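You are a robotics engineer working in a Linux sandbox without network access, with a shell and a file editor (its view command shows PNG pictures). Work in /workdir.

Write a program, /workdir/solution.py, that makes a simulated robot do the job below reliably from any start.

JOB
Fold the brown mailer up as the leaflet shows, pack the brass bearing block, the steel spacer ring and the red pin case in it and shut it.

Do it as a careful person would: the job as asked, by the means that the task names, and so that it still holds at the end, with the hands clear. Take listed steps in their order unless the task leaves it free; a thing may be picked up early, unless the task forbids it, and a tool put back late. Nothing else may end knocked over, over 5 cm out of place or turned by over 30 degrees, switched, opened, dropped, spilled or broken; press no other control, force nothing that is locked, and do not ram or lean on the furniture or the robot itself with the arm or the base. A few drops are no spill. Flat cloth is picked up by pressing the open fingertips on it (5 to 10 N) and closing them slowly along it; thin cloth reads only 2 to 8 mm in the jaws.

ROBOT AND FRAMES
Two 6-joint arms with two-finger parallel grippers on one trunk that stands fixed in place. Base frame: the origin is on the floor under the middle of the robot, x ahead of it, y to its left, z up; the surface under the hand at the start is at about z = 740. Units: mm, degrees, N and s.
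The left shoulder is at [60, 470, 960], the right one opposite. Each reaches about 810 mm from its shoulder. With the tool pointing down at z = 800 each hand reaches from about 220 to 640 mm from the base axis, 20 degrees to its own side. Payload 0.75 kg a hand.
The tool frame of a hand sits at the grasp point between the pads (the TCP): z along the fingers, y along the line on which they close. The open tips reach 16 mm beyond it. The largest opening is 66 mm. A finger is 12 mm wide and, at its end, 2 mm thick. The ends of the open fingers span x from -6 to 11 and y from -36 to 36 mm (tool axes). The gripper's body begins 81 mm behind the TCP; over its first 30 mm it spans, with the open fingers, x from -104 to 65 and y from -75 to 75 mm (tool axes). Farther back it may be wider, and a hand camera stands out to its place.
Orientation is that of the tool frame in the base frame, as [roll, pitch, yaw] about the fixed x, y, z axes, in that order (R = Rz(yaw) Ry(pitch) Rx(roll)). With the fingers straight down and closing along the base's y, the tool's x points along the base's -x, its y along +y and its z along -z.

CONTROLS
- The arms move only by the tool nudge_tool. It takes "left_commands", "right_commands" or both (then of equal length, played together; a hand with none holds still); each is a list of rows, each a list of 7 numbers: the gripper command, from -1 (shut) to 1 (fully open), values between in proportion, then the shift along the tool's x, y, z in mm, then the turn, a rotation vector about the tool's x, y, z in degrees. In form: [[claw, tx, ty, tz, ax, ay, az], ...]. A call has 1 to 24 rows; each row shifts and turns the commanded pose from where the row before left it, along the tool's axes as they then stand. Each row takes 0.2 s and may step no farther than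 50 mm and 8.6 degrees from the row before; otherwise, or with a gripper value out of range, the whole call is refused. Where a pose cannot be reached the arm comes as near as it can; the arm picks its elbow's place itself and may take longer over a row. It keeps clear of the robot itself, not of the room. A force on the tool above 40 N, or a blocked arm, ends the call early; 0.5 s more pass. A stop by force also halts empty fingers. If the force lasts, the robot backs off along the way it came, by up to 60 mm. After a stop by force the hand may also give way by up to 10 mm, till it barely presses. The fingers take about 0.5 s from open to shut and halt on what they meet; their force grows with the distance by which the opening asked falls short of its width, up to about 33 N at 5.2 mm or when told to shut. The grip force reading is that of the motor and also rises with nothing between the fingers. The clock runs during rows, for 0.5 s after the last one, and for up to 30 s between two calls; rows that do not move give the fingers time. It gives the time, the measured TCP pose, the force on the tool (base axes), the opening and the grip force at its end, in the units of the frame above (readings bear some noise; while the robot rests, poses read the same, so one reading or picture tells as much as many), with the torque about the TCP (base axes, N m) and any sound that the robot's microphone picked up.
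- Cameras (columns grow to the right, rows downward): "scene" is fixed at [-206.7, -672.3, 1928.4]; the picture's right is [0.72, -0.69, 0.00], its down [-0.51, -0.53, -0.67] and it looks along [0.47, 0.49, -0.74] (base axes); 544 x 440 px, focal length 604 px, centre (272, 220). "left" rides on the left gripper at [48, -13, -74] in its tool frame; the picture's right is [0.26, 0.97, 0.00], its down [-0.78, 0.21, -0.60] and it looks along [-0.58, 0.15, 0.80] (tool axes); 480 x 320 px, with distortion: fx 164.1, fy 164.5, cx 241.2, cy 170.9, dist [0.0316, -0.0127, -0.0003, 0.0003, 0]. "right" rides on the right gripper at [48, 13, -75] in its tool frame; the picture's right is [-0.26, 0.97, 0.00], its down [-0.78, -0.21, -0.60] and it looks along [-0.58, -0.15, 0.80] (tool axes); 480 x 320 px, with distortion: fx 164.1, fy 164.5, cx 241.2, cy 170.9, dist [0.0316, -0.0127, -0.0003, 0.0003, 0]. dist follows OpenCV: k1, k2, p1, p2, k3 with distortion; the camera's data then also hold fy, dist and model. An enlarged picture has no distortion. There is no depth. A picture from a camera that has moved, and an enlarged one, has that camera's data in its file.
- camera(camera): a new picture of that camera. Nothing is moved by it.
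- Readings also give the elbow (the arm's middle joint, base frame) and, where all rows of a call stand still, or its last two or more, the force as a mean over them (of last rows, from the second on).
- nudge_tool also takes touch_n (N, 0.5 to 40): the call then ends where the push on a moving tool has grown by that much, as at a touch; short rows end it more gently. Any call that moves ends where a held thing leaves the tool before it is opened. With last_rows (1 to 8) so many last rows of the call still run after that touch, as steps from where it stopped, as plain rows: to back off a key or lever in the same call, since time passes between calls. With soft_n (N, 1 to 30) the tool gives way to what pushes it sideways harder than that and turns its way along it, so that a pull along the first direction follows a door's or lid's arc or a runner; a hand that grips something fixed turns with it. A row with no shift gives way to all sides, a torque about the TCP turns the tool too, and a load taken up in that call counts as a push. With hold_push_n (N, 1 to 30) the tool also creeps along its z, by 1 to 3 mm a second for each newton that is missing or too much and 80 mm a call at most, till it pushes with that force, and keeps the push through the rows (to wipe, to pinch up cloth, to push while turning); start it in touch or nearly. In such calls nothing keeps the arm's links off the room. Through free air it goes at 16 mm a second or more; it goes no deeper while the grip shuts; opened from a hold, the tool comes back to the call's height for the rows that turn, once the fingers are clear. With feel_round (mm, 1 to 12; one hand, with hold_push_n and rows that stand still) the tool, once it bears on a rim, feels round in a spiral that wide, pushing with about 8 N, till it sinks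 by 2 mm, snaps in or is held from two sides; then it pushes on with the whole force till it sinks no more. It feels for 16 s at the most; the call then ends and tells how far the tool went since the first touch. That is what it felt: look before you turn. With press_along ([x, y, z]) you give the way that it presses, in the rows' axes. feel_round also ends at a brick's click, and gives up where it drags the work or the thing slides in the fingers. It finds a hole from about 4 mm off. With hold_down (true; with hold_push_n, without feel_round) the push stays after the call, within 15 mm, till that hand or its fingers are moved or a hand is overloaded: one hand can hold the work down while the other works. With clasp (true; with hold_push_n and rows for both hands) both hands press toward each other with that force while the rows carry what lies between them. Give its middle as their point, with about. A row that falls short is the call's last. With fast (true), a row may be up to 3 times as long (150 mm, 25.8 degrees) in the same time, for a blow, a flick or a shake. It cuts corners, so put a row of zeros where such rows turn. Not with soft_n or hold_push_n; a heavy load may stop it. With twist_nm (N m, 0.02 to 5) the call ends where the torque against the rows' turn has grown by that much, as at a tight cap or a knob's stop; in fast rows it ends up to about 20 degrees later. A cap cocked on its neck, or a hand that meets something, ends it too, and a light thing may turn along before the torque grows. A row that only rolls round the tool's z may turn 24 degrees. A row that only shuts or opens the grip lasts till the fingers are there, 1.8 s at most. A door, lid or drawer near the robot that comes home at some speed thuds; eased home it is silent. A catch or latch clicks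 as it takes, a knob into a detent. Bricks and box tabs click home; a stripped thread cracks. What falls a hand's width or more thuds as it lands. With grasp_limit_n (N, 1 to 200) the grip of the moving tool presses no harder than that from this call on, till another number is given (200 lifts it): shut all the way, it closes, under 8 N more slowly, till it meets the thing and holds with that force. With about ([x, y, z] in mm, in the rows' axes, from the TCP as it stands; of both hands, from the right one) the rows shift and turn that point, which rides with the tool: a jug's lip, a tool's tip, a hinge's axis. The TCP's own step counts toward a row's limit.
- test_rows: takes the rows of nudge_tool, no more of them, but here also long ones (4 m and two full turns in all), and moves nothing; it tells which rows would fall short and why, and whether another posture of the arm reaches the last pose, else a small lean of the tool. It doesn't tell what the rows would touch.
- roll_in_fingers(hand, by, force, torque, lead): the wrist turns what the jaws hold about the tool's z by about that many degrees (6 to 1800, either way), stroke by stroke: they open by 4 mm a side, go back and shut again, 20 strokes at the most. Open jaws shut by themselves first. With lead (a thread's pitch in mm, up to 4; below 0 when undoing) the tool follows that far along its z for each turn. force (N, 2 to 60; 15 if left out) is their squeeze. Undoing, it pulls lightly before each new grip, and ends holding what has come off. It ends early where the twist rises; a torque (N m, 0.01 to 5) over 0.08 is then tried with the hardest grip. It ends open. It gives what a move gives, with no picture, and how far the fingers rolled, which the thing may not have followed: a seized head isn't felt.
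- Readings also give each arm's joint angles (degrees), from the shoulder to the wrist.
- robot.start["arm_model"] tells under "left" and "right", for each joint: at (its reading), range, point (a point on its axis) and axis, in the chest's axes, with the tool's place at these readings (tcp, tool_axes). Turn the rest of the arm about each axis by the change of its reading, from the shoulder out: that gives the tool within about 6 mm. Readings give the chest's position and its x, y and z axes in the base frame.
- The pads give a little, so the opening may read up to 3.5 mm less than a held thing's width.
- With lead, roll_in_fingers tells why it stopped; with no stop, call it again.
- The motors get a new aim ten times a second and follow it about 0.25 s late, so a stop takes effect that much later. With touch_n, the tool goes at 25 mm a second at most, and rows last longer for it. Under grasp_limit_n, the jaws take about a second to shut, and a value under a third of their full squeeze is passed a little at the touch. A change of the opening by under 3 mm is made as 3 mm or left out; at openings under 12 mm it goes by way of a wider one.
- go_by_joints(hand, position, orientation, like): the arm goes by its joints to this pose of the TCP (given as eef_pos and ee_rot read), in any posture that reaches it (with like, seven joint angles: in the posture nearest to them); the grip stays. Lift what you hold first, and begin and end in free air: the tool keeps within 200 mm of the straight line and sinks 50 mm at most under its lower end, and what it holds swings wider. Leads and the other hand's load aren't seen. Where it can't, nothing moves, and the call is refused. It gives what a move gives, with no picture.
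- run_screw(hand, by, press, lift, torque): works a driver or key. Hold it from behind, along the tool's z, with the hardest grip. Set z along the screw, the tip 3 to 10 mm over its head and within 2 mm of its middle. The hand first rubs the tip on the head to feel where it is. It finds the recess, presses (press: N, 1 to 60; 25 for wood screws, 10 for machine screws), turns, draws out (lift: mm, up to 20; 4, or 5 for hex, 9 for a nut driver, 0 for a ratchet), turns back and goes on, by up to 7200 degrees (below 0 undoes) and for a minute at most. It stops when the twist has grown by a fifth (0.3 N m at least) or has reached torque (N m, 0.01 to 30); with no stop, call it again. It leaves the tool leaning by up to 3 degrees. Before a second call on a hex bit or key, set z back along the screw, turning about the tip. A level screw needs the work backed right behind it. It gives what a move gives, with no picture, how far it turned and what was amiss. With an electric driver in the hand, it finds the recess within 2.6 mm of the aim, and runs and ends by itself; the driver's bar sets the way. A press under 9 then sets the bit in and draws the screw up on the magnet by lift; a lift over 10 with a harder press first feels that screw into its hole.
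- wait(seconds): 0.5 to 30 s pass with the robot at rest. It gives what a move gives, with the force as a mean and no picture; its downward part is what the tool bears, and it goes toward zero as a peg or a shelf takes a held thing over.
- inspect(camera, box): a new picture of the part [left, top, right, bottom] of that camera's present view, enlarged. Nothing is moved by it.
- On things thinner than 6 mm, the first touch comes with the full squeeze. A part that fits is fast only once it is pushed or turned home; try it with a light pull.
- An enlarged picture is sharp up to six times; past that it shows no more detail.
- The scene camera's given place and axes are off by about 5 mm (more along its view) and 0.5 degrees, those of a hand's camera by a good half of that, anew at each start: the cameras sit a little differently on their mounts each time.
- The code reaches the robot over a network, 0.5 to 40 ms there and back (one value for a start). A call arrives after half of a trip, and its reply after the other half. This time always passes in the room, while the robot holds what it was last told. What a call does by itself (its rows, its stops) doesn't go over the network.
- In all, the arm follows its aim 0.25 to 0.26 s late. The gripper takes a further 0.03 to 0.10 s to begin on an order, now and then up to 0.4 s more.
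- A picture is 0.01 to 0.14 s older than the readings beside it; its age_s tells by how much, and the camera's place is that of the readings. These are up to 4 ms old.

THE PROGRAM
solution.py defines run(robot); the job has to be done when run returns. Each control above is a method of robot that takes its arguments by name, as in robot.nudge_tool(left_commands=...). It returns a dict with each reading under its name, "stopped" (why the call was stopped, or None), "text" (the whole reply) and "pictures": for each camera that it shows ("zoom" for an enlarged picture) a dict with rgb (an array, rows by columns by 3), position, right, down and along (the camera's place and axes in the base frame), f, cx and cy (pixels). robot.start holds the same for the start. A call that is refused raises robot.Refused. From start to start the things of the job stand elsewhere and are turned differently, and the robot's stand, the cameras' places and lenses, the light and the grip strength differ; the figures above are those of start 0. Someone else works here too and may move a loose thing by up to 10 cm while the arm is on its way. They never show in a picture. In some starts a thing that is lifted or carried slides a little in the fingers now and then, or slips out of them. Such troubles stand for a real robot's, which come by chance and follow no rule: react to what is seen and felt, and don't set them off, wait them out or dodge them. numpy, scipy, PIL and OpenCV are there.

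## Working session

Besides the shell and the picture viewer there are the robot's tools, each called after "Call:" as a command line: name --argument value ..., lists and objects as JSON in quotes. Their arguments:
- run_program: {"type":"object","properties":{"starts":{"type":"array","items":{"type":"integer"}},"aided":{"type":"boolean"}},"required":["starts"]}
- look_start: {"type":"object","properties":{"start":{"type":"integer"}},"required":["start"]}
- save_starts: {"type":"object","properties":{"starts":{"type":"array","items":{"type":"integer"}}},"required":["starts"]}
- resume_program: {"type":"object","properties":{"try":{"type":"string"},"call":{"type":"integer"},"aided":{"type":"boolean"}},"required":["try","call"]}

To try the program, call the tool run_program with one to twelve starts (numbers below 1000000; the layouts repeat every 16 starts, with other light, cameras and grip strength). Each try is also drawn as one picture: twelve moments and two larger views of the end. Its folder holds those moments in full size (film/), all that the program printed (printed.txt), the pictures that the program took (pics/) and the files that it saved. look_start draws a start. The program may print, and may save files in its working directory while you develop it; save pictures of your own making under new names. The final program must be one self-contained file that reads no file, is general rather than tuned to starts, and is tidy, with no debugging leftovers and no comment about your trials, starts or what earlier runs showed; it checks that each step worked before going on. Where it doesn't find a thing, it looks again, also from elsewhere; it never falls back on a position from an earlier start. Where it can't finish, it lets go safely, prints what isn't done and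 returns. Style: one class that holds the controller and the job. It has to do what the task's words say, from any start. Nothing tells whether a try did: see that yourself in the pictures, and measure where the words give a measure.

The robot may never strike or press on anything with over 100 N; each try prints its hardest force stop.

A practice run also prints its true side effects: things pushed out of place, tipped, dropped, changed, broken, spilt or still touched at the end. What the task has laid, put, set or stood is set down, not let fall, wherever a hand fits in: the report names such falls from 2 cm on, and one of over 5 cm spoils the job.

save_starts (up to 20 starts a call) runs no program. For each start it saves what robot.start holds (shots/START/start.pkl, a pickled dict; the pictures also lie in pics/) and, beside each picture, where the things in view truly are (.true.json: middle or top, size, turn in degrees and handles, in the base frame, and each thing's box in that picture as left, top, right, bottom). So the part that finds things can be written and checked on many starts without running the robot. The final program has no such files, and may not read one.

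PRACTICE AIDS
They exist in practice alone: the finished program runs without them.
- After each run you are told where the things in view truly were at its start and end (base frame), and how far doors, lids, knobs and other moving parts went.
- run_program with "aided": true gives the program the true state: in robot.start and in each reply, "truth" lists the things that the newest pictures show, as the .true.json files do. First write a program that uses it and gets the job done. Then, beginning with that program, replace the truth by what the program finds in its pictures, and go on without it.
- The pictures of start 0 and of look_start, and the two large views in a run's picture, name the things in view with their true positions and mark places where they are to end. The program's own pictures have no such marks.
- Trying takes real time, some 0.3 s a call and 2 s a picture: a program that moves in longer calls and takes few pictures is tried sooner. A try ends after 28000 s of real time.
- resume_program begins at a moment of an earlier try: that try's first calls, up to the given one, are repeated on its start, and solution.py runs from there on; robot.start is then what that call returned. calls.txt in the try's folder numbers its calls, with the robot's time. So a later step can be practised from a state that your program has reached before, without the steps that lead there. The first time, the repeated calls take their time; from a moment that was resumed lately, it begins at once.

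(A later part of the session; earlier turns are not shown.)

```bash
cd /workdir && cat src/d_job.py
```

```text
    # ------------------------------------------------------- basic handlings

    def standby(self, hand):
        """The pose, beside and above the mailer, from which a hand's camera looks at it."""
        centre = frame(origin=(np.clip(self.shape["x"], 310, 430), self.shape["y"], TABLE))
        return self.pose(hand, (20, 280, 200), 90, 60, 0, centre)

    def reach(self, poses, grip):
        """Go to poses by way of the standby places, where the hands have room to turn."""
        places = {hand: self.standby(hand)[:3, 3] for hand in poses}
        self.move({hand: frame(self.aim[hand][:3, :3], place) for hand, place in places.items()}, mm=42)
        for hand in self.adrift & set(poses):
            self.swing(hand, self.standby(hand))
        self.travel({hand: frame(poses[hand][:3, :3], place) for hand, place in places.items()}, dict.fromkeys(poses, grip))
        self.move(poses, mm=42)

    def retire(self, *hands):
        self.reach({hand: self.standby(hand) for hand in hands}, 66)

    def mailer_views(self, *hands):
        return [self.view("scene", carry(self.box, (60, 0, 30)))] + [self.view(hand) for hand in hands]

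    def look(self, **spreads):
        """Stand back and measure the mailer's place and the named hinges; search for it if it is not where it was."""
        self.retire(*HANDS)
        expected = dict(self.shape)
        if self.fit_mailer(self.mailer_views(*HANDS), **spreads):
            return
        self.shape = expected
        self.search_mailer(self.overlook())
        self.retire(*HANDS)
        if not self.fit_mailer(self.mailer_views(*HANDS), **(self.free_hinges() | spreads)):
            raise Trouble("the mailer does not look as it should")

    def free_hinges(self):
        """The spreads of all hinges that may have moved."""
        return {name: 8 for name in HINGES if name in ("front", "back", "lid") or 5 < self.shape[name] < 85}

    def glance(self, *hands, **spreads):
        """Measure the mailer from where the hands are."""
        if not self.fit_mailer(self.mailer_views(*hands), **spreads):
            raise Trouble("the mailer is not where it should be")

    def overlook(self):
        """Take both hands up to the table's sides; gives pictures of the whole table."""
        for hand in HANDS:
            self.swing(hand, self.pose(hand, (320, 480, 1020), 90, 90, 90, np.eye(4)))
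        return self.table_views()

    def table_views(self):
        return [self.view("scene", (480, 300 * s, TABLE)) for s in (1, -1)] + [self.view(hand) for hand in HANDS]

    def survey(self):
        """Find the flat blank, use it to gauge the arms and the cameras, and find the items."""
        table = self.overlook()
        found = self.search_blank(self.view("scene"))
        if not found:
            raise Trouble("the blank is not to be seen")
        self.shape.update(found)
        views = [self.view("scene", carry(self.box, (80, 0, 0)), 310)]
        self.fit_mailer(views)
        centre = frame(origin=(max(self.shape["x"], 290), self.shape["y"], TABLE))
        for stance in (((70, 210, 170), 90, 81, 90), ((160, 150, 120), 60, 39, 110), ((30, 210, 110), 90, 39, 90),
                       ((90, 170, 130), 90, 57, 0), ((70, 150, 140), 153, 64, -106)):
            self.move({hand: self.pose(hand, *stance, centre) for hand in HANDS}, rest=1)
            views += [self.view(hand) for hand in HANDS]
        self.calibrate(views)
        for name in ITEMS:
            if not self.spot(name, *table):
                self.find(name)

    def require(self, hinge, low, high=180):
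        if not low <= self.shape[hinge] <= high:
            raise Trouble(f"the {hinge} panel stands at {self.shape[hinge]:.0f} degrees")

    def resting(self, hand, pose, height):
        """A pose shifted up or down till the fingertips' lowest corner is at a height over the table."""
        half = self.grip[hand] / 2 + 1.5
        lowest = carry(pose, [(x, y, 0) for x in (-5, 5) for y in (-half, half)])[:, 2].min()
        return frame(origin=(TABLE + height - lowest) * Z) @ pose

    def lower_tip(self, hand, *stance, opening=66):
        """The pose with the lower finger's tip at a point."""
        pose = self.pose(hand, *stance)
        return pose @ frame(origin=(opening / 2 + 1) * np.sign(pose[2, 1]) * Y)

    def hold(self, hand, x, y, elevation, force=12, above=40, height=CARD, azimuth=90):
        """Press the mailer down with the shut fingertips, from the hand's own side."""
        self.grip[hand] = 0
        pose = self.pose(hand, (x, y, 0), azimuth, elevation, 90)
        self.reach({hand: self.resting(hand, pose, height + above)}, 0)
        self.move({hand: self.resting(hand, pose, height + 8)})
        self.move({hand: self.resting(hand, pose, height - 0.5)}, mm=5)
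        for _ in range(4):
            spot = frame(origin=(self.where(hand) - self.aim[hand])[2, 3] * Z) @ self.aim[hand]
            self.move({hand: spot}, pushes={hand: -force * Z})
            if (spot - self.where(hand))[2, 3] < 0.15 * force:
                break

    def pry(self, hand, hinge, azimuth, radius, angle, force, roll, above=60):
        """Break the crease of a flap that lies flat: press a pad on its edge and lift it by friction."""
        def at(reach, angle, height=0):
            return self.lower_tip(hand, hinge + reach * way(azimuth, angle) + height * Z, azimuth, 78, roll)

        def inward(angle):
            return -way(azimuth, angle, SIDE[hand])

        def press(path, forces, mm):
            against = [bearing - 0.7 * np.multiply(force, (1, 1, 0)) for force in forces]
            self.move({hand: path, holder: self.aim[holder]}, pushes={hand: forces, holder: against}, mm=mm)

        holder = OTHER[hand]
        bearing = self.push[holder][2] * Z
        self.reach({hand: at(radius + 16, 0, above)}, 66)
        self.move({hand: at(radius + 13, 0, 7)})
        self.settle(hand, within=2)
        press([at(radius + 13, 0, -1), at(radius - 2, 0, -1), at(radius - 2, 0)],
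              [-3 * Z, -2 * Z + 4 * inward(0), -Z + force * inward(0)], 3.5)
        self.show('edge', *HANDS)
        angles = np.linspace(0, angle, 6)[1:]
        press([at(radius - 2, a) for a in angles], [1.5 * Z + force * inward(a) for a in angles], 4)
        self.show('pried', *HANDS)
        press([at(radius, angle), at(radius + 20, angle - 4)], np.zeros((2, 3)), 32)

    def let_go(self, *hands, height=60):
        self.move({hand: [self.aim[hand], self.shifted(hand, height * Z)] for hand in hands})

    def withdraw(self, hand, distance):
        """Ease off, and draw a hand back along its fingers."""
        self.move({hand: [self.aim[hand], self.shifted(hand, 9 * Z), self.shifted(hand, 9 * Z) @ frame(origin=-distance * Z)]})

    def in_notch(self, hand, along, across, height):
        """The pose of shut fingertips between back ear and wing: upright, but for a lean that the arm's reach needs."""
        pose = self.pose(hand, (along, across, 0), 90, 90, 90)
        inward = (self.arm[hand]["points"][0] - pose[:3, 3]) * (1, 1, 0)
        lean = np.clip((np.linalg.norm(inward) - 535) / 3.3, 0, 50)
        return self.resting(hand, turn(np.cross(Z, unit(inward)), lean, pose[:3, 3]) @ pose, height)

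    def slide(self, x, y, yaw):
        """Slide the flat blank to a place, caged by fingertips that wipe over the table."""
        def poses(along, across, heights):
            return {hand: self.in_notch(hand, along, across, height) for hand, height in zip(HANDS, np.broadcast_to(heights, 2))}

        self.grip = dict.fromkeys(HANDS, 0)
        self.travel(poses(148.5, 139, 60))
        self.move(poses(148.5, 139, 9))
        self.settle(*HANDS, within=1.5)
        self.move(poses(147, 133, -2.5), mm=4)
        table = np.array([(self.where(hand) - self.aim[hand])[2, 3] for hand in HANDS]) - 2.5
        self.move(poses(147, 133, table))
        self.adrift.update(HANDS)
        self.move(poses(143, 118, table), mm=4, hold_push_n=1.5)
        start = np.array([self.shape[name] for name in PLACE])
        shift = (x, y, yaw) - start
        shift += np.clip(shift, (0, -9, -1.5), (0, 9, 1.5))  # for the play in the notches
        for share in (1 / 3, 2 / 3, 1):
            self.shape.update(zip(PLACE, (start + share * shift).tolist()))
            self.move(poses(143, 118, table), mm=6, degrees=2, hold_push_n=1.5)
        self.show('slid', *HANDS)
        self.move({hand: [poses(145, 127, 6)[hand], poses(146, 132, 70)[hand]] for hand in HANDS})

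    # ------------------------------------------------------------------- job

    def on_lid(self, hand, angle, y=80):
        """The pose in which a hand pinches the lid across its wing, with the back wall at an angle."""
        return self.pose(hand, (214, y, CARD / 2), 80, 0, -90, self.box @ folded("back", angle))

    def pinch_lid(self, hand):
        self.reach({hand: self.on_lid(hand, self.shape["back"], 200)}, 50)
        self.move({hand: self.on_lid(hand, self.shape["back"])}, mm=24)
        self.move({}, {hand: 0}, rest=5, grasp_limit_n=15)

    def lift_back(self):
        """Get a finger under the left wing, lift lid and back wall by it, and take hold of the lid."""
        def under(y, z, elevation, angle=0):
            return self.box @ folded("back", angle) @ np.linalg.inv(self.box) @ self.lower_tip("left", (218, y, z), 90, elevation, -90)

        if self.shape["left wing"] < 7:
            self.hold("right", 215, 5, 60, above=70)
            self.glance("left")
            self.pry("left", np.array([218, 97.3, 0]), 90, 63.7, 33, 7.5, 90)
            self.let_go(*HANDS, height=40)
        self.hold("right", -12, 94, 44, above=30)
        self.travel({"left": under(185, 90, 50)}, {"left": 66})
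        self.move({"left": under(185, 40, 38)})
        self.glance("left", **{"left wing": 8})
        self.require("left wing", 5)
        self.move({"left": [under(172, 6, 38), under(155, 4.5, 38), under(124, 4.5, 38)]}, mm=8)
        self.move({"left": [under(120, -1, 34, 8), under(105, -1, 25, 16), under(90, -1, 15, 28)]}, mm=12)
        self.show('28', *HANDS)
        self.move({"left": [under(80, -1, 8, 40)] + [self.on_lid("left", angle) for angle in (65, 85, 103)]})
        self.move({}, {"left": 0}, rest=5, grasp_limit_n=15)
        self.show('pinch', *HANDS)
        self.move({"left": [self.on_lid("left", angle) for angle in (90, 76)]})
        self.withdraw("right", 130)

    def raise_back(self):
        """Stand the back wall up, draw the mailer out by it, and bend it right over, so that it stays up."""
        if self.shape["back"] < 35:
            self.lift_back()
        else:
            self.pinch_lid("left")
        self.shape.update(x=462, y=15, yaw=6)
        self.move({"left": self.on_lid("left", 76)}, mm=16)
        self.move({"left": [self.on_lid("left", angle) for angle in (85, 100, 115, 130, 147)]})
        self.show('147', 'left')
        self.call("wait", seconds=7)
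        self.move({"left": [self.on_lid("left", angle) for angle in (130, 115, 100, 82)]})
        self.release("left", 50, self.on_lid("left", 82, 200))
        self.shape.update(back=80, y=10, yaw=3)
        self.look(back=8, lid=5)
        self.require("back", 66)

    def raise_front(self):
        """Tip the floor up by the lid to get a finger under the front wall, and bend that right over, so that it stays up."""
        def at(x, z, elevation):
            return self.lower_tip("left", (x, 22, z), 180, elevation, -90, opening=opening)

        def on_arc(angle, radius, elevation):
            x, _, z = carry(folded("front", angle), (-66.5 - radius, 0, -2))
            return at(x, z, elevation)

        def tipped(angle):
            return self.box @ folded("back", -angle) @ np.linalg.inv(self.box) @ level

        flat = self.shape["front"] < 20
        opening = 66 if flat else 0
        self.pinch_lid("right")
        self.shape.update(x=458, y=-15, yaw=-11)
        self.move({"right": self.on_lid("right", self.shape["back"])}, mm=12, degrees=3)
        self.reach({"left": at(-152, 60, 60)}, opening)
        self.glance("left")
        level = self.aim["right"]
        if flat:
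            self.move({"right": [tipped(angle) for angle in (8, 16, 23)]}, mm=12)
            self.peek('scene'); self.show('tipped', *HANDS)
            self.move({"left": [at(-150, 5, 58), at(-126, 4.5, 54)]}, mm=12)
            self.move({"right": [tipped(angle) for angle in (16, 8, 5)]}, mm=12)
        self.release("right", 50, self.aim["right"] @ frame(origin=-120 * Z))
        if flat:
            self.hold("right", -25, 80, 44)
            self.glance("left", front=8)
            self.require("front", 4.5)
            self.move({"left": [on_arc(angle, 56, 50) for angle in (8, 22, 42, 22)]}, mm=9)
            self.peek('scene'); self.show('broken', *HANDS)
            self.let_go("right", height=30)
        self.hold("right", 28, 94, 44, force=14)
        self.glance("left", front=8)
        sweep = [(angle, 54, min(62, 44 + angle / 7)) for angle in (25, 50, 80, 110, 130, 150) if angle > self.shape["front"] - 25]
        self.move({"left": [on_arc(*step) for step in sweep]}, mm=9, pushes={"left": [1.5 * way(0, 90 - step[0]) for step in sweep]})
        self.peek('scene'); self.show('148', *HANDS)
        self.call("wait", seconds=14)
        self.move({"left": [on_arc(120, 54, 60), on_arc(90, 54, 55), on_arc(62, 58, 55), on_arc(55, 130, 70)]}, mm=16)
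        self.withdraw("right", 130)
        self.shape["front"] = 80
        self.look(front=8, back=4)
        self.require("front", 66)

    def on_front(self, hand, angle, radius=54):
        """The pose in which a hand pinches the front wall from above, with the wall at an angle."""
        return self.pose(hand, (-66.5 - radius, 52, CARD / 2), 152, 0, 90, self.box @ folded("front", angle))

    def clamp_front(self, hand, angle=85, **place):
        """Pinch the front wall, draw the mailer to a place, and bear down on it to steady it for the other hand."""
        self.reach({hand: self.on_front(hand, self.shape["front"], 150)}, 40)
        self.move({hand: self.on_front(hand, self.shape["front"])}, mm=20)
        self.move({}, {hand: 0}, rest=4, grasp_limit_n=20)
        self.shape.update(place)
        self.move({hand: self.on_front(hand, angle)}, mm=12, degrees=3)
        self.move({hand: self.aim[hand]}, pushes={hand: -9 * Z})
        self.shape["front"] = angle
        self.show('clamp', hand)

    def clamp_lid(self, hand):
        """Pinch the lid and bear down on it, to steady the mailer and its back wall."""
        self.pinch_lid(hand)
        angles = np.linspace(self.shape["back"], 91, 4)
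        self.move({hand: [self.on_lid(hand, angle) for angle in angles]}, pushes={hand: [-6 * way(0, angle) for angle in angles]}, mm=10)
        self.show('lid', hand)

    def release(self, hand, opening, *path):
        """Open a hand before it eases off, and take it away."""
        bearing = self.push[hand] @ self.box[:3, :3]
        self.move({hand: [self.aim[hand]] * 3 + list(path)}, {hand: opening}, pushes={hand: [bearing] * 2 + [0 * Z] * (1 + len(path))})

    def unclamp_lid(self, hand):
        self.release(hand, 50, self.on_lid(hand, 87, 200))

    def unclamp(self, hand):
        self.release(hand, 32, self.shifted(hand, (-12, 0, 90)))

    def fold_ear(self, hand, end):
        """Bend an ear right round into the box and keep it there, so that it stays nearly square."""
        e = {"front": -1, "back": 1}[end]

        def on_arc(angle, radius=44, rise=0):
            point = carry(folded(f"left {end} ear", self.shape[end] + 3, angle), (79 * e, 104.8 + radius, -5)) + rise * Z
            share = np.clip(angle / 143, 0, 1)
            return self.pose(hand, point, 90 - e * (18 - 30 * share), 44, 35 * share - 132)

        self.reach({hand: on_arc(-10, 120, 60)}, 0)
        self.move({hand: [on_arc(-15, 85), on_arc(-22, 48)]})
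        self.move({hand: [on_arc(angle) for angle in (10, 40, 70, 100, 125, 141 - 5 * e)]}, mm=12)
        self.show(end + ' ear', hand)
        self.call("wait", seconds=6)
        self.move({hand: [on_arc(120), on_arc(85), on_arc(55, 60), on_arc(25, 110, 50)]})
        self.shape[f"{hand} {end} ear"] = 78

    def fold_ears(self, hand):
        ears = {f"{hand} {end} ear": 10 for end in ("front", "back")}
        self.clamp_front(OTHER[hand], x=450, y=0, yaw=0)
        self.glance(hand, front=4)
        for end in ("front", "back"):
            if self.shape[f"{hand} {end} ear"] < 65:
                self.fold_ear(hand, end)
        self.unclamp(OTHER[hand])
        self.look(front=5, back=5, **ears)
        for ear in ears:
            self.require(ear, 65)

    def side_pose(self, hand, y, z, elevation, finger, x=-10):
        """A pose for work on a side wall, leaning away from the lid, with the outer (1) or inner (-1) fingertip at a point."""
        lean = turn(Y, -20 * min(1, elevation / 90), np.array([x, 0, z]))
        pose = self.pose(hand, (x, y, z), 90, elevation, 90, self.box @ lean)
        return pose @ frame(origin=finger * np.sign(pose[:3, 1] @ self.box[:3, :3] @ way(270, 90 - elevation, SIDE[hand])) * Y)

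    def raise_side(self, hand):
        """While the other hand tips the mailer up, get a finger under a side flap, and stand that up against the ears."""
        def on_arc(angle, radius):
            return self.side_pose(hand, *carry(folded("left outer", angle), (0, 108.3 + radius, -1))[1:], 38, 34)

        other = OTHER[hand]
        level = self.aim[other]
        self.reach({hand: self.side_pose(hand, 285, 30, 38, 34)}, 66)
        self.glance(hand)
        self.move({other: self.box @ turn(Y, 9, 68 * X) @ np.linalg.inv(self.box) @ level}, mm=12, degrees=3)
        self.peek('scene'); self.show('tipped', *HANDS)
        self.move({hand: [self.side_pose(hand, y, z, 38, 34) for y, z in ((272, 5), (244, 4.5))]}, mm=10)
        self.move({other: [level, level]}, pushes={other: [0 * Z, -9 * Z]}, mm=12, degrees=3)
        self.peek('scene'); self.show('lowered', *HANDS)
        self.move({hand: self.side_pose(hand, 226, 4.5, 38, 34)}, mm=10)
        self.show('scoop', hand)
        self.move({hand: [on_arc(angle, 118) for angle in (20, 40, 60, 80, 100)]}, mm=16)
        self.show('up', hand)
        self.call("wait", seconds=3)
        self.move({hand: [on_arc(75, 118), on_arc(50, 120), on_arc(30, 130), on_arc(25, 195)]})
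        self.shape[hand + " outer"] = 48
        self.glance(hand, **{hand + " outer": 10, hand + " top": 8})
        self.require(hand + " outer", 30)

    def bend_side(self, hand):
        """Push the side flap up again and bend its inner wall level across the ears."""
        def on_inner(outer, fold, radius, elevation, off=2):
            point = carry(folded("left inner", outer, min(fold, 90), max(fold - 90, 0)), (0, 188.1 + radius, -off))
            return self.side_pose(hand, *point[1:], elevation, -34)

        outer, fold = self.shape[hand + " outer"], self.shape[hand + " top"] + self.shape[hand + " inner"]
        self.move({hand: [on_inner(outer, fold, 110, 50, 25), on_inner(outer, fold, 35, 50, 22)]}, {hand: 66})
        self.move({hand: [on_inner((outer + 92) / 2, fold, 30, 52), on_inner(92, fold + 10, 26, 60),
                          on_inner(92, 50, 23, 72), on_inner(92, 80, 22, 84)]}, mm=14)
        self.shape.update({hand + " outer": 90, hand + " top": 42, hand + " inner": 38, hand + " front ear": 90, hand + " back ear": 90})
        self.peek('scene'); self.show('flat', hand)

    def close_side(self, hand):
        """Roll the inner wall down with one finger while the other backs the outer wall, and work its tabs into their slots.

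        With the double wall squeezed, tilting the hand inward draws the inner wall down.
        """
        roll = ((83, 70, 84, 50), (84, 60, 84, 42), (85, 48, 86, 35), (87, 36, 93, 31), (93, 27, 101, 27))
        clicks = self.clicks
        self.move({hand: [self.side_pose(hand, y, z, elevation, -opening / 2) for y, z, elevation, opening in roll]},
                  {hand: [step[3] for step in roll]}, mm=5, grasp_limit_n=200)
        self.peek('scene'); self.show('rolled', hand)
        self.move({hand: self.side_pose(hand, 108, 27, 102, 0)}, {hand: 0}, mm=2, rest=4)
        self.peek('scene'); self.show('squeezed', hand)
        for _ in range(4):
            if self.clicks > clicks:
                break
            self.move({hand: self.side_pose(hand, 104, 27, 86, 0)}, degrees=3)
            self.peek('scene'); self.show('back', hand)
            self.move({hand: [self.side_pose(hand, 107, 27, 99, 0), self.side_pose(hand, 113, 27, 108, 0)]},
                      pushes={hand: -5 * Z}, degrees=2)
            self.peek('scene'); self.show('sheared', hand)
        if self.clicks == clicks:
            raise Trouble(f"the {hand} tabs did not click home")
        self.move({}, {hand: 45}, rest=1)
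        self.move({hand: [self.side_pose(hand, 105, 40, 92, 0), self.side_pose(hand, 105, 110, 88, 0)]})
        self.shape.update({f"{hand} {name}": 90 for name in ("outer", "top", "inner", "front ear", "back ear")}, front=88, back=90)

    def clamp_side(self, hand):
        """Pinch a finished side wall and bear down on it."""
        self.reach({hand: self.side_pose(hand, 105, 110, 88, 0)}, 45)
        self.move({hand: self.side_pose(hand, 105, 40, 90, 0)})
        self.move({}, {hand: 0}, rest=3, grasp_limit_n=200)
        self.move({hand: self.where(hand)}, pushes={hand: -10 * Z})

    def fold_side(self, hand):
        """Make a double side wall, with the other hand steadying the mailer."""
        other = OTHER[hand]
        first = self.shape[other + " outer"] < 80
        self.clamp_front(other, 92, x=450, y=0, yaw=0)
        if self.shape[hand + " outer"] < 30:
            self.raise_side(hand)
        else:
            self.glance(hand)
        self.bend_side(hand)
        self.unclamp(other)
        self.retire(other)
        self.glance(other, back=5, front=4)
        (self.clamp_lid if first else self.clamp_side)(other)
        self.close_side(hand)
        self.retire(hand)
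        if first:
            self.unclamp_lid(other)
        else:
            self.move({other: self.aim[other]})
            self.release(other, 40, self.shifted(other, 80 * Z))
        self.look(front=4, back=4, **{hand + " outer": 4})
        self.require(hand + " outer", 82)

    def seat_sides(self):
        """Press both side walls down, so that their tabs go all the way in."""
        def poses(y, z):
            return {hand: self.pose(hand, (-10, y, z), 90, 35, 90) for hand in HANDS}

        self.reach(poses(100, 105), 0)
        self.move(poses(100, 79), mm=8)
        self.move(poses(100, 76), pushes=dict.fromkeys(HANDS, -12 * Z), rest=2)
        self.peek('scene'); self.show('seat', *HANDS)
        self.move({hand: [poses(100, 78)[hand], poses(110, 115)[hand]] for hand in HANDS})
        self.look(front=3, back=3, lid=4)
```

```bash
cd /workdir && cat src/c_see.py
```

```text
    # ---------------------------------------------------------------- vision

    def view(self, camera, zoom_on=None, half=300):
        """Take a picture, free of distortion; of the scene, enlarged round a point if one is given."""
        if zoom_on is None:
            shot = self.call("camera", camera=camera)["pictures"][camera]
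        else:
            whole = self.overview
            ray = np.asarray(zoom_on) - whole["position"]
            scale = whole["f"] / (ray @ whole["along"])
            middle = np.array([whole["cx"] + scale * ray @ whole["right"], whole["cy"] + scale * ray @ whole["down"]])
            size = np.array(whole["rgb"].shape[1::-1], float)
            span = size / 2 * min(1, 2 * half * scale / size[1])
            middle = np.clip(middle, span, size - span)
            shot = self.call("inspect", camera=camera, box=[*(middle - span), *(middle + span)])["pictures"]["zoom"]
        return self.develop(camera, shot)

    def develop(self, camera, shot):
        """Work out a picture's colours against the table's: its warmth is 0 on the table and 1 on the card."""
        lens = np.array([[shot["f"], 0, shot["cx"] - 0.5], [0, shot.get("fy") or shot["f"], shot["cy"] - 0.5], [0, 0, 1]])
        rgb = np.asarray(shot["rgb"], np.uint8)
        if shot.get("dist") is not None:
            rgb = cv2.undistort(rgb, lens, np.array(shot["dist"], float))
        light = np.log(cv2.GaussianBlur(rgb.astype(np.float32), (0, 0), 0.7) + 6)
        lit = light.max(2) > np.log(40)
        bluish = light[lit & ((light - self.cast[camera]) @ (1, 0, -1) < 0.17)]
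        if len(bluish) > 0.05 * lit.size:
            self.cast[camera] = np.median(bluish - bluish[:, 1:2], 0) + np.median(bluish[:, 1])
        red, green, blue = np.moveaxis(light - self.cast[camera], 2, 0)
        warmth = (red - blue) / 0.8
        card = lit & (warmth > 0.77) & (warmth < 1.45)
        return {"camera": camera, "rgb": rgb, "lens": lens, "light": light, "warmth": warmth, "green": green - (red + blue) / 2,
                "shine": green, "vote": card.astype(np.float32) - (lit & (warmth < 0.22)),
                "given": frame(np.array([shot["right"], shot["down"], shot["along"]]).T, shot["position"]),
                "angles": self.read_angles(camera) if camera in HANDS else None}

    def eye(self, view, offset=None, mount=None):
        """The true place of a picture's camera."""
        camera = view["camera"]
        pose = view["given"] @ nudge(self.mount[camera] if mount is None else mount)
        if camera in HANDS:
            true = view["angles"] + (self.offset[camera] if offset is None else offset)
            pose = self.chain(camera, true)[0] @ np.linalg.inv(self.chain(camera, view["angles"])[0]) @ pose
        return pose

    @staticmethod
    def project(view, eye, points):
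        """Pixels and depths of points."""
        local = (points - eye[:3, 3]) @ eye[:3, :3] @ view["lens"].T
        return local[..., :2] / np.maximum(local[..., 2:], 1), local[..., 2]

    def panel_frames(self, shape):
        frames = {"floor": self.base_of(shape) @ frame(origin=CARD / 2 * Z)}
        for name in HINGES:
            parent, point, axis, _ = PANELS[name]
            frames[name] = frames[parent] @ turn(axis, shape[name], point)
        return frames

    def edges(self, shape):
        """The rims of both faces of all panels, and the rims' directions, in the base frame."""
        frames = np.array(list(self.panel_frames(shape).values()))[self.rim_panel, :3]
        middle = np.einsum("nij,nj->ni", frames[..., :3], self.rim) + frames[..., 3]
        face = frames[..., 2] * (CARD / 2 - 0.2)
        return np.stack([middle + face, middle - face]), np.einsum("nij,nj->ni", frames[..., :3], self.rim_way)

    def silhouette(self, view, eye, rims):
        pixels, depth = self.project(view, eye, rims)
        mask = np.zeros(view["vote"].shape, np.uint8)
        pixels = np.round(pixels * 8).astype(np.int32)
        for k in range(len(PANELS)):
            seen = pixels[(depth > 20) & (self.rim_panel == k)]
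            if len(seen) > 2:
                cv2.fillConvexPoly(mask, cv2.convexHull(seen), 1, cv2.LINE_8, 3)
        return mask

    def overlap(self, views, eyes, shape):
        """How well the mailer's silhouettes cover the card's colour and spare the table's."""
        rims = self.edges(shape)[0]
        return sum(float(view["vote"].ravel() @ self.silhouette(view, eye, rims).ravel()) for view, eye in zip(views, eyes))

    @staticmethod
    def climb(score, x, steps, rounds=4):
        """Raise a score by steps along each coordinate, halving them from round to round."""
        x, best = np.array(x, float), score(x)
        for level in range(rounds):
            for _ in range(8):
                before = best
                for k in np.flatnonzero(steps):
                    for sign in (1, -1):
                        trial = x.copy()
                        trial[k] += sign * steps[k] / 2 ** level
                        value = score(trial)
                        if value > best:
                            x, best = trial, value
                            break
                if best == before:
                    break
        return x

    @staticmethod
    def find_steps(image, pixels, normals, width, inner, outer):
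        """Where the image falls, from over inner to under outer, along normals near the pixels."""
        taps = np.arange(-width - 3, width + 3.01, 0.5)
        spots = pixels[:, None] + normals[:, None] * taps[:, None]
        values = map_coordinates(image, [spots[..., 1], spots[..., 0]], order=1, cval=np.nan)
        fall = np.nan_to_num(values[:, 4:-8] - values[:, 8:-4])
        fall *= (values[:, :-12] > inner) & (values[:, 12:] < outer)
        peak, rows = np.clip(fall.argmax(1), 1, fall.shape[1] - 2), np.arange(len(pixels))
        a, b, c = fall[rows, peak - 1], fall[rows, peak], fall[rows, peak + 1]
        shift = taps[6 + peak] + np.clip(0.25 * (a - c) / np.minimum(a - 2 * b + c, -1e-6), -0.3, 0.3) * (a * c > 0)
        return (b > 0.2) & (b >= np.maximum(a, c)), pixels + normals * shift[:, None]

    def match(self, view, eye, shape, width):
        """Pair points of the mailer's silhouette with the card's edges in a picture."""
        rims, ways = self.edges(shape)
        mask = self.silhouette(view, eye, rims)
        pixels, depth = self.project(view, eye, rims)
        tangent = self.project(view, eye, rims[0] + ways)[0] - pixels[0]
        normals = unit(tangent[:, ::-1] * (1, -1) + 1e-9)
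        inside = [map_coordinates(mask, (pixels.mean(0) + reach * normals).T[::-1], order=0, cval=2)
                  for sign in (1, -1) for reach in [sign * (2 + np.abs(((pixels[0] - pixels[1]) * normals).sum(1, keepdims=True)) / 2)]]
        index = np.flatnonzero((inside[0] + inside[1] == 1) & (depth.min(0) > 30))
        normals = normals[index] * np.where(inside[0][index], -1, 1)[:, None]
        face = (((pixels[1] - pixels[0])[index] * normals).sum(1) > 0).astype(int)
        found, spots = self.find_steps(view["warmth"], pixels[face, index], normals, width, 0.72, 0.3)
        return face[found], index[found], spots[found], normals[found]

    def refine(self, views, build, x, mean, spread, widths):
        """Fit the numbers x, from which build makes the cameras' places and the mailer's shape, to the edges.

        Gives the numbers, their standard deviations and the count of edge points that fit.
        """
        for width in widths:
            eyes, shape = build(x)
            pairs = [self.match(view, eye, shape, width) for view, eye in zip(views, eyes)]

            def misses(x):
                eyes, shape = build(x)
                rims = self.edges(shape)[0]
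                return np.concatenate([((self.project(view, eye, rims[face, index])[0] - spots) * normals).sum(1)
                                       for view, eye, (face, index, spots, normals) in zip(views, eyes, pairs)])

            for _ in range(3):
                miss = misses(x)
                slopes = np.array([misses(x + step) - miss for step in np.eye(len(x)) * 0.02]).T / 0.02
                weight = 0.5 / (1 + (miss / (width / 3.5)) ** 2) ** 2
                normal = slopes.T * weight @ slopes + np.diag(spread ** -2.0)
                x = x - np.linalg.solve(normal, slopes.T @ (weight * miss) + (x - mean) / spread ** 2)
        return x, np.sqrt(np.diag(np.linalg.inv(normal))), int((np.abs(miss) < 1).sum())

    def plan(self, view, image, low, high, cell, height):
        """A map of what an image of a view shows in a level plane, and the cells' places."""
        grid = np.stack(np.meshgrid(*(np.arange(a, b, cell) for a, b in zip(low, high)), indexing="ij"), -1)
        pixels, depth = self.project(view, self.eye(view), np.dstack([grid, np.full(grid.shape[:2], TABLE + height)]))
        pixels[depth < 20] = -9
        return cv2.remap(image.astype(np.float32), pixels.astype(np.float32), None, cv2.INTER_LINEAR), grid

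    def search_blank(self, view):
        """Where the flat blank lies in a picture of the whole table."""
        cell, reach = 4, 360
        plan, grid = self.plan(view, view["vote"], (-300, -900), (1200, 900), cell, 0)
        best = (0, None)
        for yaw in range(-180, 180, 4):
            stencil = np.zeros((2 * reach // cell,) * 2, np.uint8)
            for *_, outline in PANELS.values():
                corners = (np.array(outline) @ rotation(yaw * Z)[:2, :2].T + reach) / cell
                cv2.fillConvexPoly(stencil, np.round(corners[:, ::-1] * 8).astype(np.int32), 1, cv2.LINE_8, 3)
            _, score, _, (j, i) = cv2.minMaxLoc(cv2.matchTemplate(plan, stencil.astype(np.float32), cv2.TM_CCORR))
            if score > max(best[0], 0.4 * stencil.sum()):
                best = (score, dict(zip(PLACE, [*(grid[i, j] + float(reach)), float(yaw)])))
        return best[1]

    @staticmethod
    def item_votes(view, name):
        """1 where a picture shows an item's colour, -1 where it shows table or card."""
        warmth, green, shine = view["warmth"], view["green"], view["shine"]
        own = {BLOCK: (green > 0.16) & (warmth > 1.15), CASE: green < -0.13,
               RING: (np.abs(warmth - 0.37) < 0.13) & (np.abs(green) < 0.06) & (shine > -0.6)}[name]
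        return np.where(own & (shine > -1.5), 1, -np.abs(view["vote"]))

    def search_item(self, view, name):
        """How well an item's shape and colour match a picture at best, from 0 to 1, and where."""
        length, width, height = ITEMS[name]
        cell, reach = 2.5, 60
        plan, grid = self.plan(view, self.item_votes(view, name), (100, -630), (900, 630), cell, height)
        cells = np.stack(np.meshgrid(*[np.arange(-reach, reach + 1, cell)] * 2, indexing="ij"), -1)
        best = (0, None)
        for yaw in (0,) if name == RING else range(0, 180, 10):
            along, across = np.abs(cells @ rotation(yaw * Z)[:2, :2]).transpose(2, 0, 1)
            radius = np.hypot(along, across)
            out = radius - width / 2 if name == RING else np.maximum(along - length / 2, across - width / 2)
            hole = radius < {RING: 13, BLOCK: 8, CASE: 0}[name]
            parts = [(out < -1) & ~hole, (out > 3) & (out < 13)] + [radius < 8] * (name == RING)
            body, band, *bore = (cv2.matchTemplate(plan, np.float32(part / part.sum()), cv2.TM_CCORR) for part in parts)
            _, score, _, (j, i) = cv2.minMaxLoc(np.min([2 * body, (body - band) / 2, -2 * band] + [0.8 - hollow for hollow in bore], 0))
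            if score > best[0]:
                best = (score, np.array([*(grid[i, j] + reach), yaw]))
        return best

    def fit_item(self, view, name, place):
        """Shift and turn an item till its silhouette covers its colour in a picture."""
        length, width, height = ITEMS[name]
        if name == RING:
            corners = [width / 2 * way(azimuth, 0) + height * Z for azimuth in range(0, 360, 15)]
        else:
            cut = 7 * (name == BLOCK)
            corners = [(sx * x, sy * y, z) for x, y in ((length / 2, width / 2 - cut), (length / 2 - cut, width / 2))
                       for sx in (1, -1) for sy in (1, -1) for z in (0, height)]
        votes, eye = self.item_votes(view, name), self.eye(view)

        def score(place):
            pixels = self.project(view, eye, carry(frame(rotation(place[2] * Z), (*place[:2], TABLE)), corners))[0]
            mask = np.zeros(votes.shape, np.uint8)
            cv2.fillConvexPoly(mask, cv2.convexHull(np.round(pixels * 8).astype(np.int32)), 1, cv2.LINE_8, 3)
            return votes[mask > 0].sum()

        return self.climb(score, place, (3, 3, 4 * (name != RING)), 3)

    def spot(self, name, *views):
        """Update an item's place from the picture that shows it best; tells whether any does."""
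        score, place, view = max(((*self.search_item(view, name), view) for view in views), key=lambda found: found[0])
        if score > 0.45:
            self.items[name] = self.fit_item(view, name, place)
        return score > 0.45

    def misfit(self, view, eye, shape):
        """The share of the mailer's pixels in a picture that speak against a shape."""
        mask = self.silhouette(view, eye, self.edges(shape)[0])
        inside, near = cv2.erode(mask, np.ones((5, 5))) > 0, cv2.dilate(mask, np.ones((41, 41))) > cv2.dilate(mask, np.ones((5, 5)))
        return ((view["vote"][inside] < 0).sum() + (view["vote"][near] > 0).sum()) / (1 + (view["vote"][inside] > 0).sum())

    def search_mailer(self, views):
        """Find the mailer roughly, in the shape it is taken to have, after it has been moved."""
        eyes = [self.eye(view) for view in views]

        def score(place):
            return self.overlap(views, eyes, self.shape | dict(zip(PLACE, place)))

        last = np.array([self.shape[name] for name in PLACE])
        grid = itertools.product(range(-160, 161, 40), range(-200, 201, 40), range(-60, 61, 15))
        best = sorted((last + shift for shift in grid), key=score)[-3:]
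        self.shape.update(zip(PLACE, max((self.climb(score, place, (20, 20, 8), 3) for place in best), key=score).tolist()))

    def fit_mailer(self, views, **spreads):
        """Update the mailer's place and the named hinges from pictures, the scene's first; tells whether they fit."""
        spreads = {"x": 12, "y": 12, "yaw": 4} | spreads
        names, eyes = list(spreads), [self.eye(view) for view in views]
        mean, spread = np.array([self.shape[name] for name in names], float), np.array(list(spreads.values()), float)

        def build(x):
            return eyes, self.shape | dict(zip(names, x))

        def score(x):
            return self.overlap(views, *build(x)) - 8 * (((x - mean) / spread) ** 2).sum()

        x = self.climb(score, mean, np.r_[spread[:3], 0 * spread[3:]], 1)
        for k in range(3, len(x)):
            x = max([x] + [np.r_[x[:k], angle, x[k + 1:]] for angle in range(0, 100, 14)], key=score)
        x = self.climb(score, x, np.where(spread > 3, np.minimum(spread, 12), 0), 3)
        x, self.doubt, count = self.refine(views, build, x, mean, spread, (7, 4, 2.5))
        self.shape.update(zip(names, x.tolist()))
        return count > 40 and self.misfit(views[0], eyes[0], self.shape) < 0.2

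    def calibrate(self, views):
        """Find the joints' offsets and the cameras' errors from pictures of the flat blank."""
        def build(x, views=views):
            offset, mount = dict(zip(HANDS, x[3:15].reshape(2, 6))), dict(zip(self.mount, x[15:].reshape(3, 6)))
            return ([self.eye(view, offset.get(view["camera"]), mount[view["camera"]]) for view in views],
                    self.shape | dict(zip(PLACE, x)))

        spread = np.array([50, 50, 10] + [1, 0.5, 0.5, 2.5, 2, 4] * 2 + [4, 4, 4, 0.4, 0.4, 0.4] * 2 + [5, 5, 9, 0.5, 0.5, 0.5])
        mean = np.r_[self.shape["x"], self.shape["y"], self.shape["yaw"], np.zeros(30)]
        x = mean
        for k, hand in enumerate(HANDS):
            own, steps = [view for view in views if view["camera"] == hand], np.zeros(33)
            steps[3 + 6 * k:9 + 6 * k], steps[15 + 6 * k:18 + 6 * k] = (1, 0, 0.5, 3, 2, 4), 5
            x = self.climb(lambda x: self.overlap(own, *build(x, own)) - 50 * (((x - mean) / spread) ** 2).sum(), x, steps, 2)
        x, _, count = self.refine(views, build, x, mean, spread, (14, 9, 5, 3, 2))
        if count < 60 * len(views):
            raise Trouble("the blank's outline does not fit the pictures")
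        self.offset, self.mount = dict(zip(HANDS, x[3:15].reshape(2, 6))), dict(zip(self.mount, x[15:].reshape(3, 6)))
        self.shape.update(zip(PLACE, x.tolist()))
        for hand in HANDS:
            self.tip[hand] = TIP + self.find_fingertips([view for view in views if view["camera"] == hand])
            self.goal[hand] = self.read_angles(hand) + self.offset[hand]
            self.aim[hand] = self.where(hand)

    def find_fingertips(self, views):
        """How far the open fingertips lie off their nominal place, as their hand's camera sees them."""
        view, hand = views[0], views[0]["camera"]
        dark = -np.max([view["light"].max(2) for view in views], 0)
        eye = np.linalg.inv(self.chain(hand, view["angles"] + self.offset[hand])[0]) @ self.eye(view)
        points, outward = [], []
        for sign, outline in zip((SIDE[hand], -SIDE[hand]), FINGER_ENDS):
            rim, ways = along_outline(outline, 1, closed=False)
            points.append(rim * (1, sign, 1) + TIP[2] * Z)
            outward.append(np.cross(ways, Z) * (1, sign, 1))
        points, outward, shift = np.vstack(points), np.vstack(outward), self.mount[hand][:3] @ eye[:3, :3].T / 2
        for width in (12, 7, 4, 2):
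            pixels = self.project(view, eye, points + shift)[0]
            tangent = self.project(view, eye, points + shift + np.cross(Z, outward))[0] - pixels
            normals = unit(tangent[:, ::-1] * (1, -1))
            normals *= np.sign((normals * (self.project(view, eye, points + shift + outward)[0] - pixels)).sum(1))[:, None]
            found, spots = self.find_steps(dark, pixels, normals, width, -np.log(60), -np.log(60))
            shift = least_squares(lambda s: np.r_[((self.project(view, eye, points + s)[0] - spots) * normals).sum(1)[found], s / 2],
                                  shift, loss="soft_l1", f_scale=0.5).x
        return shift
```

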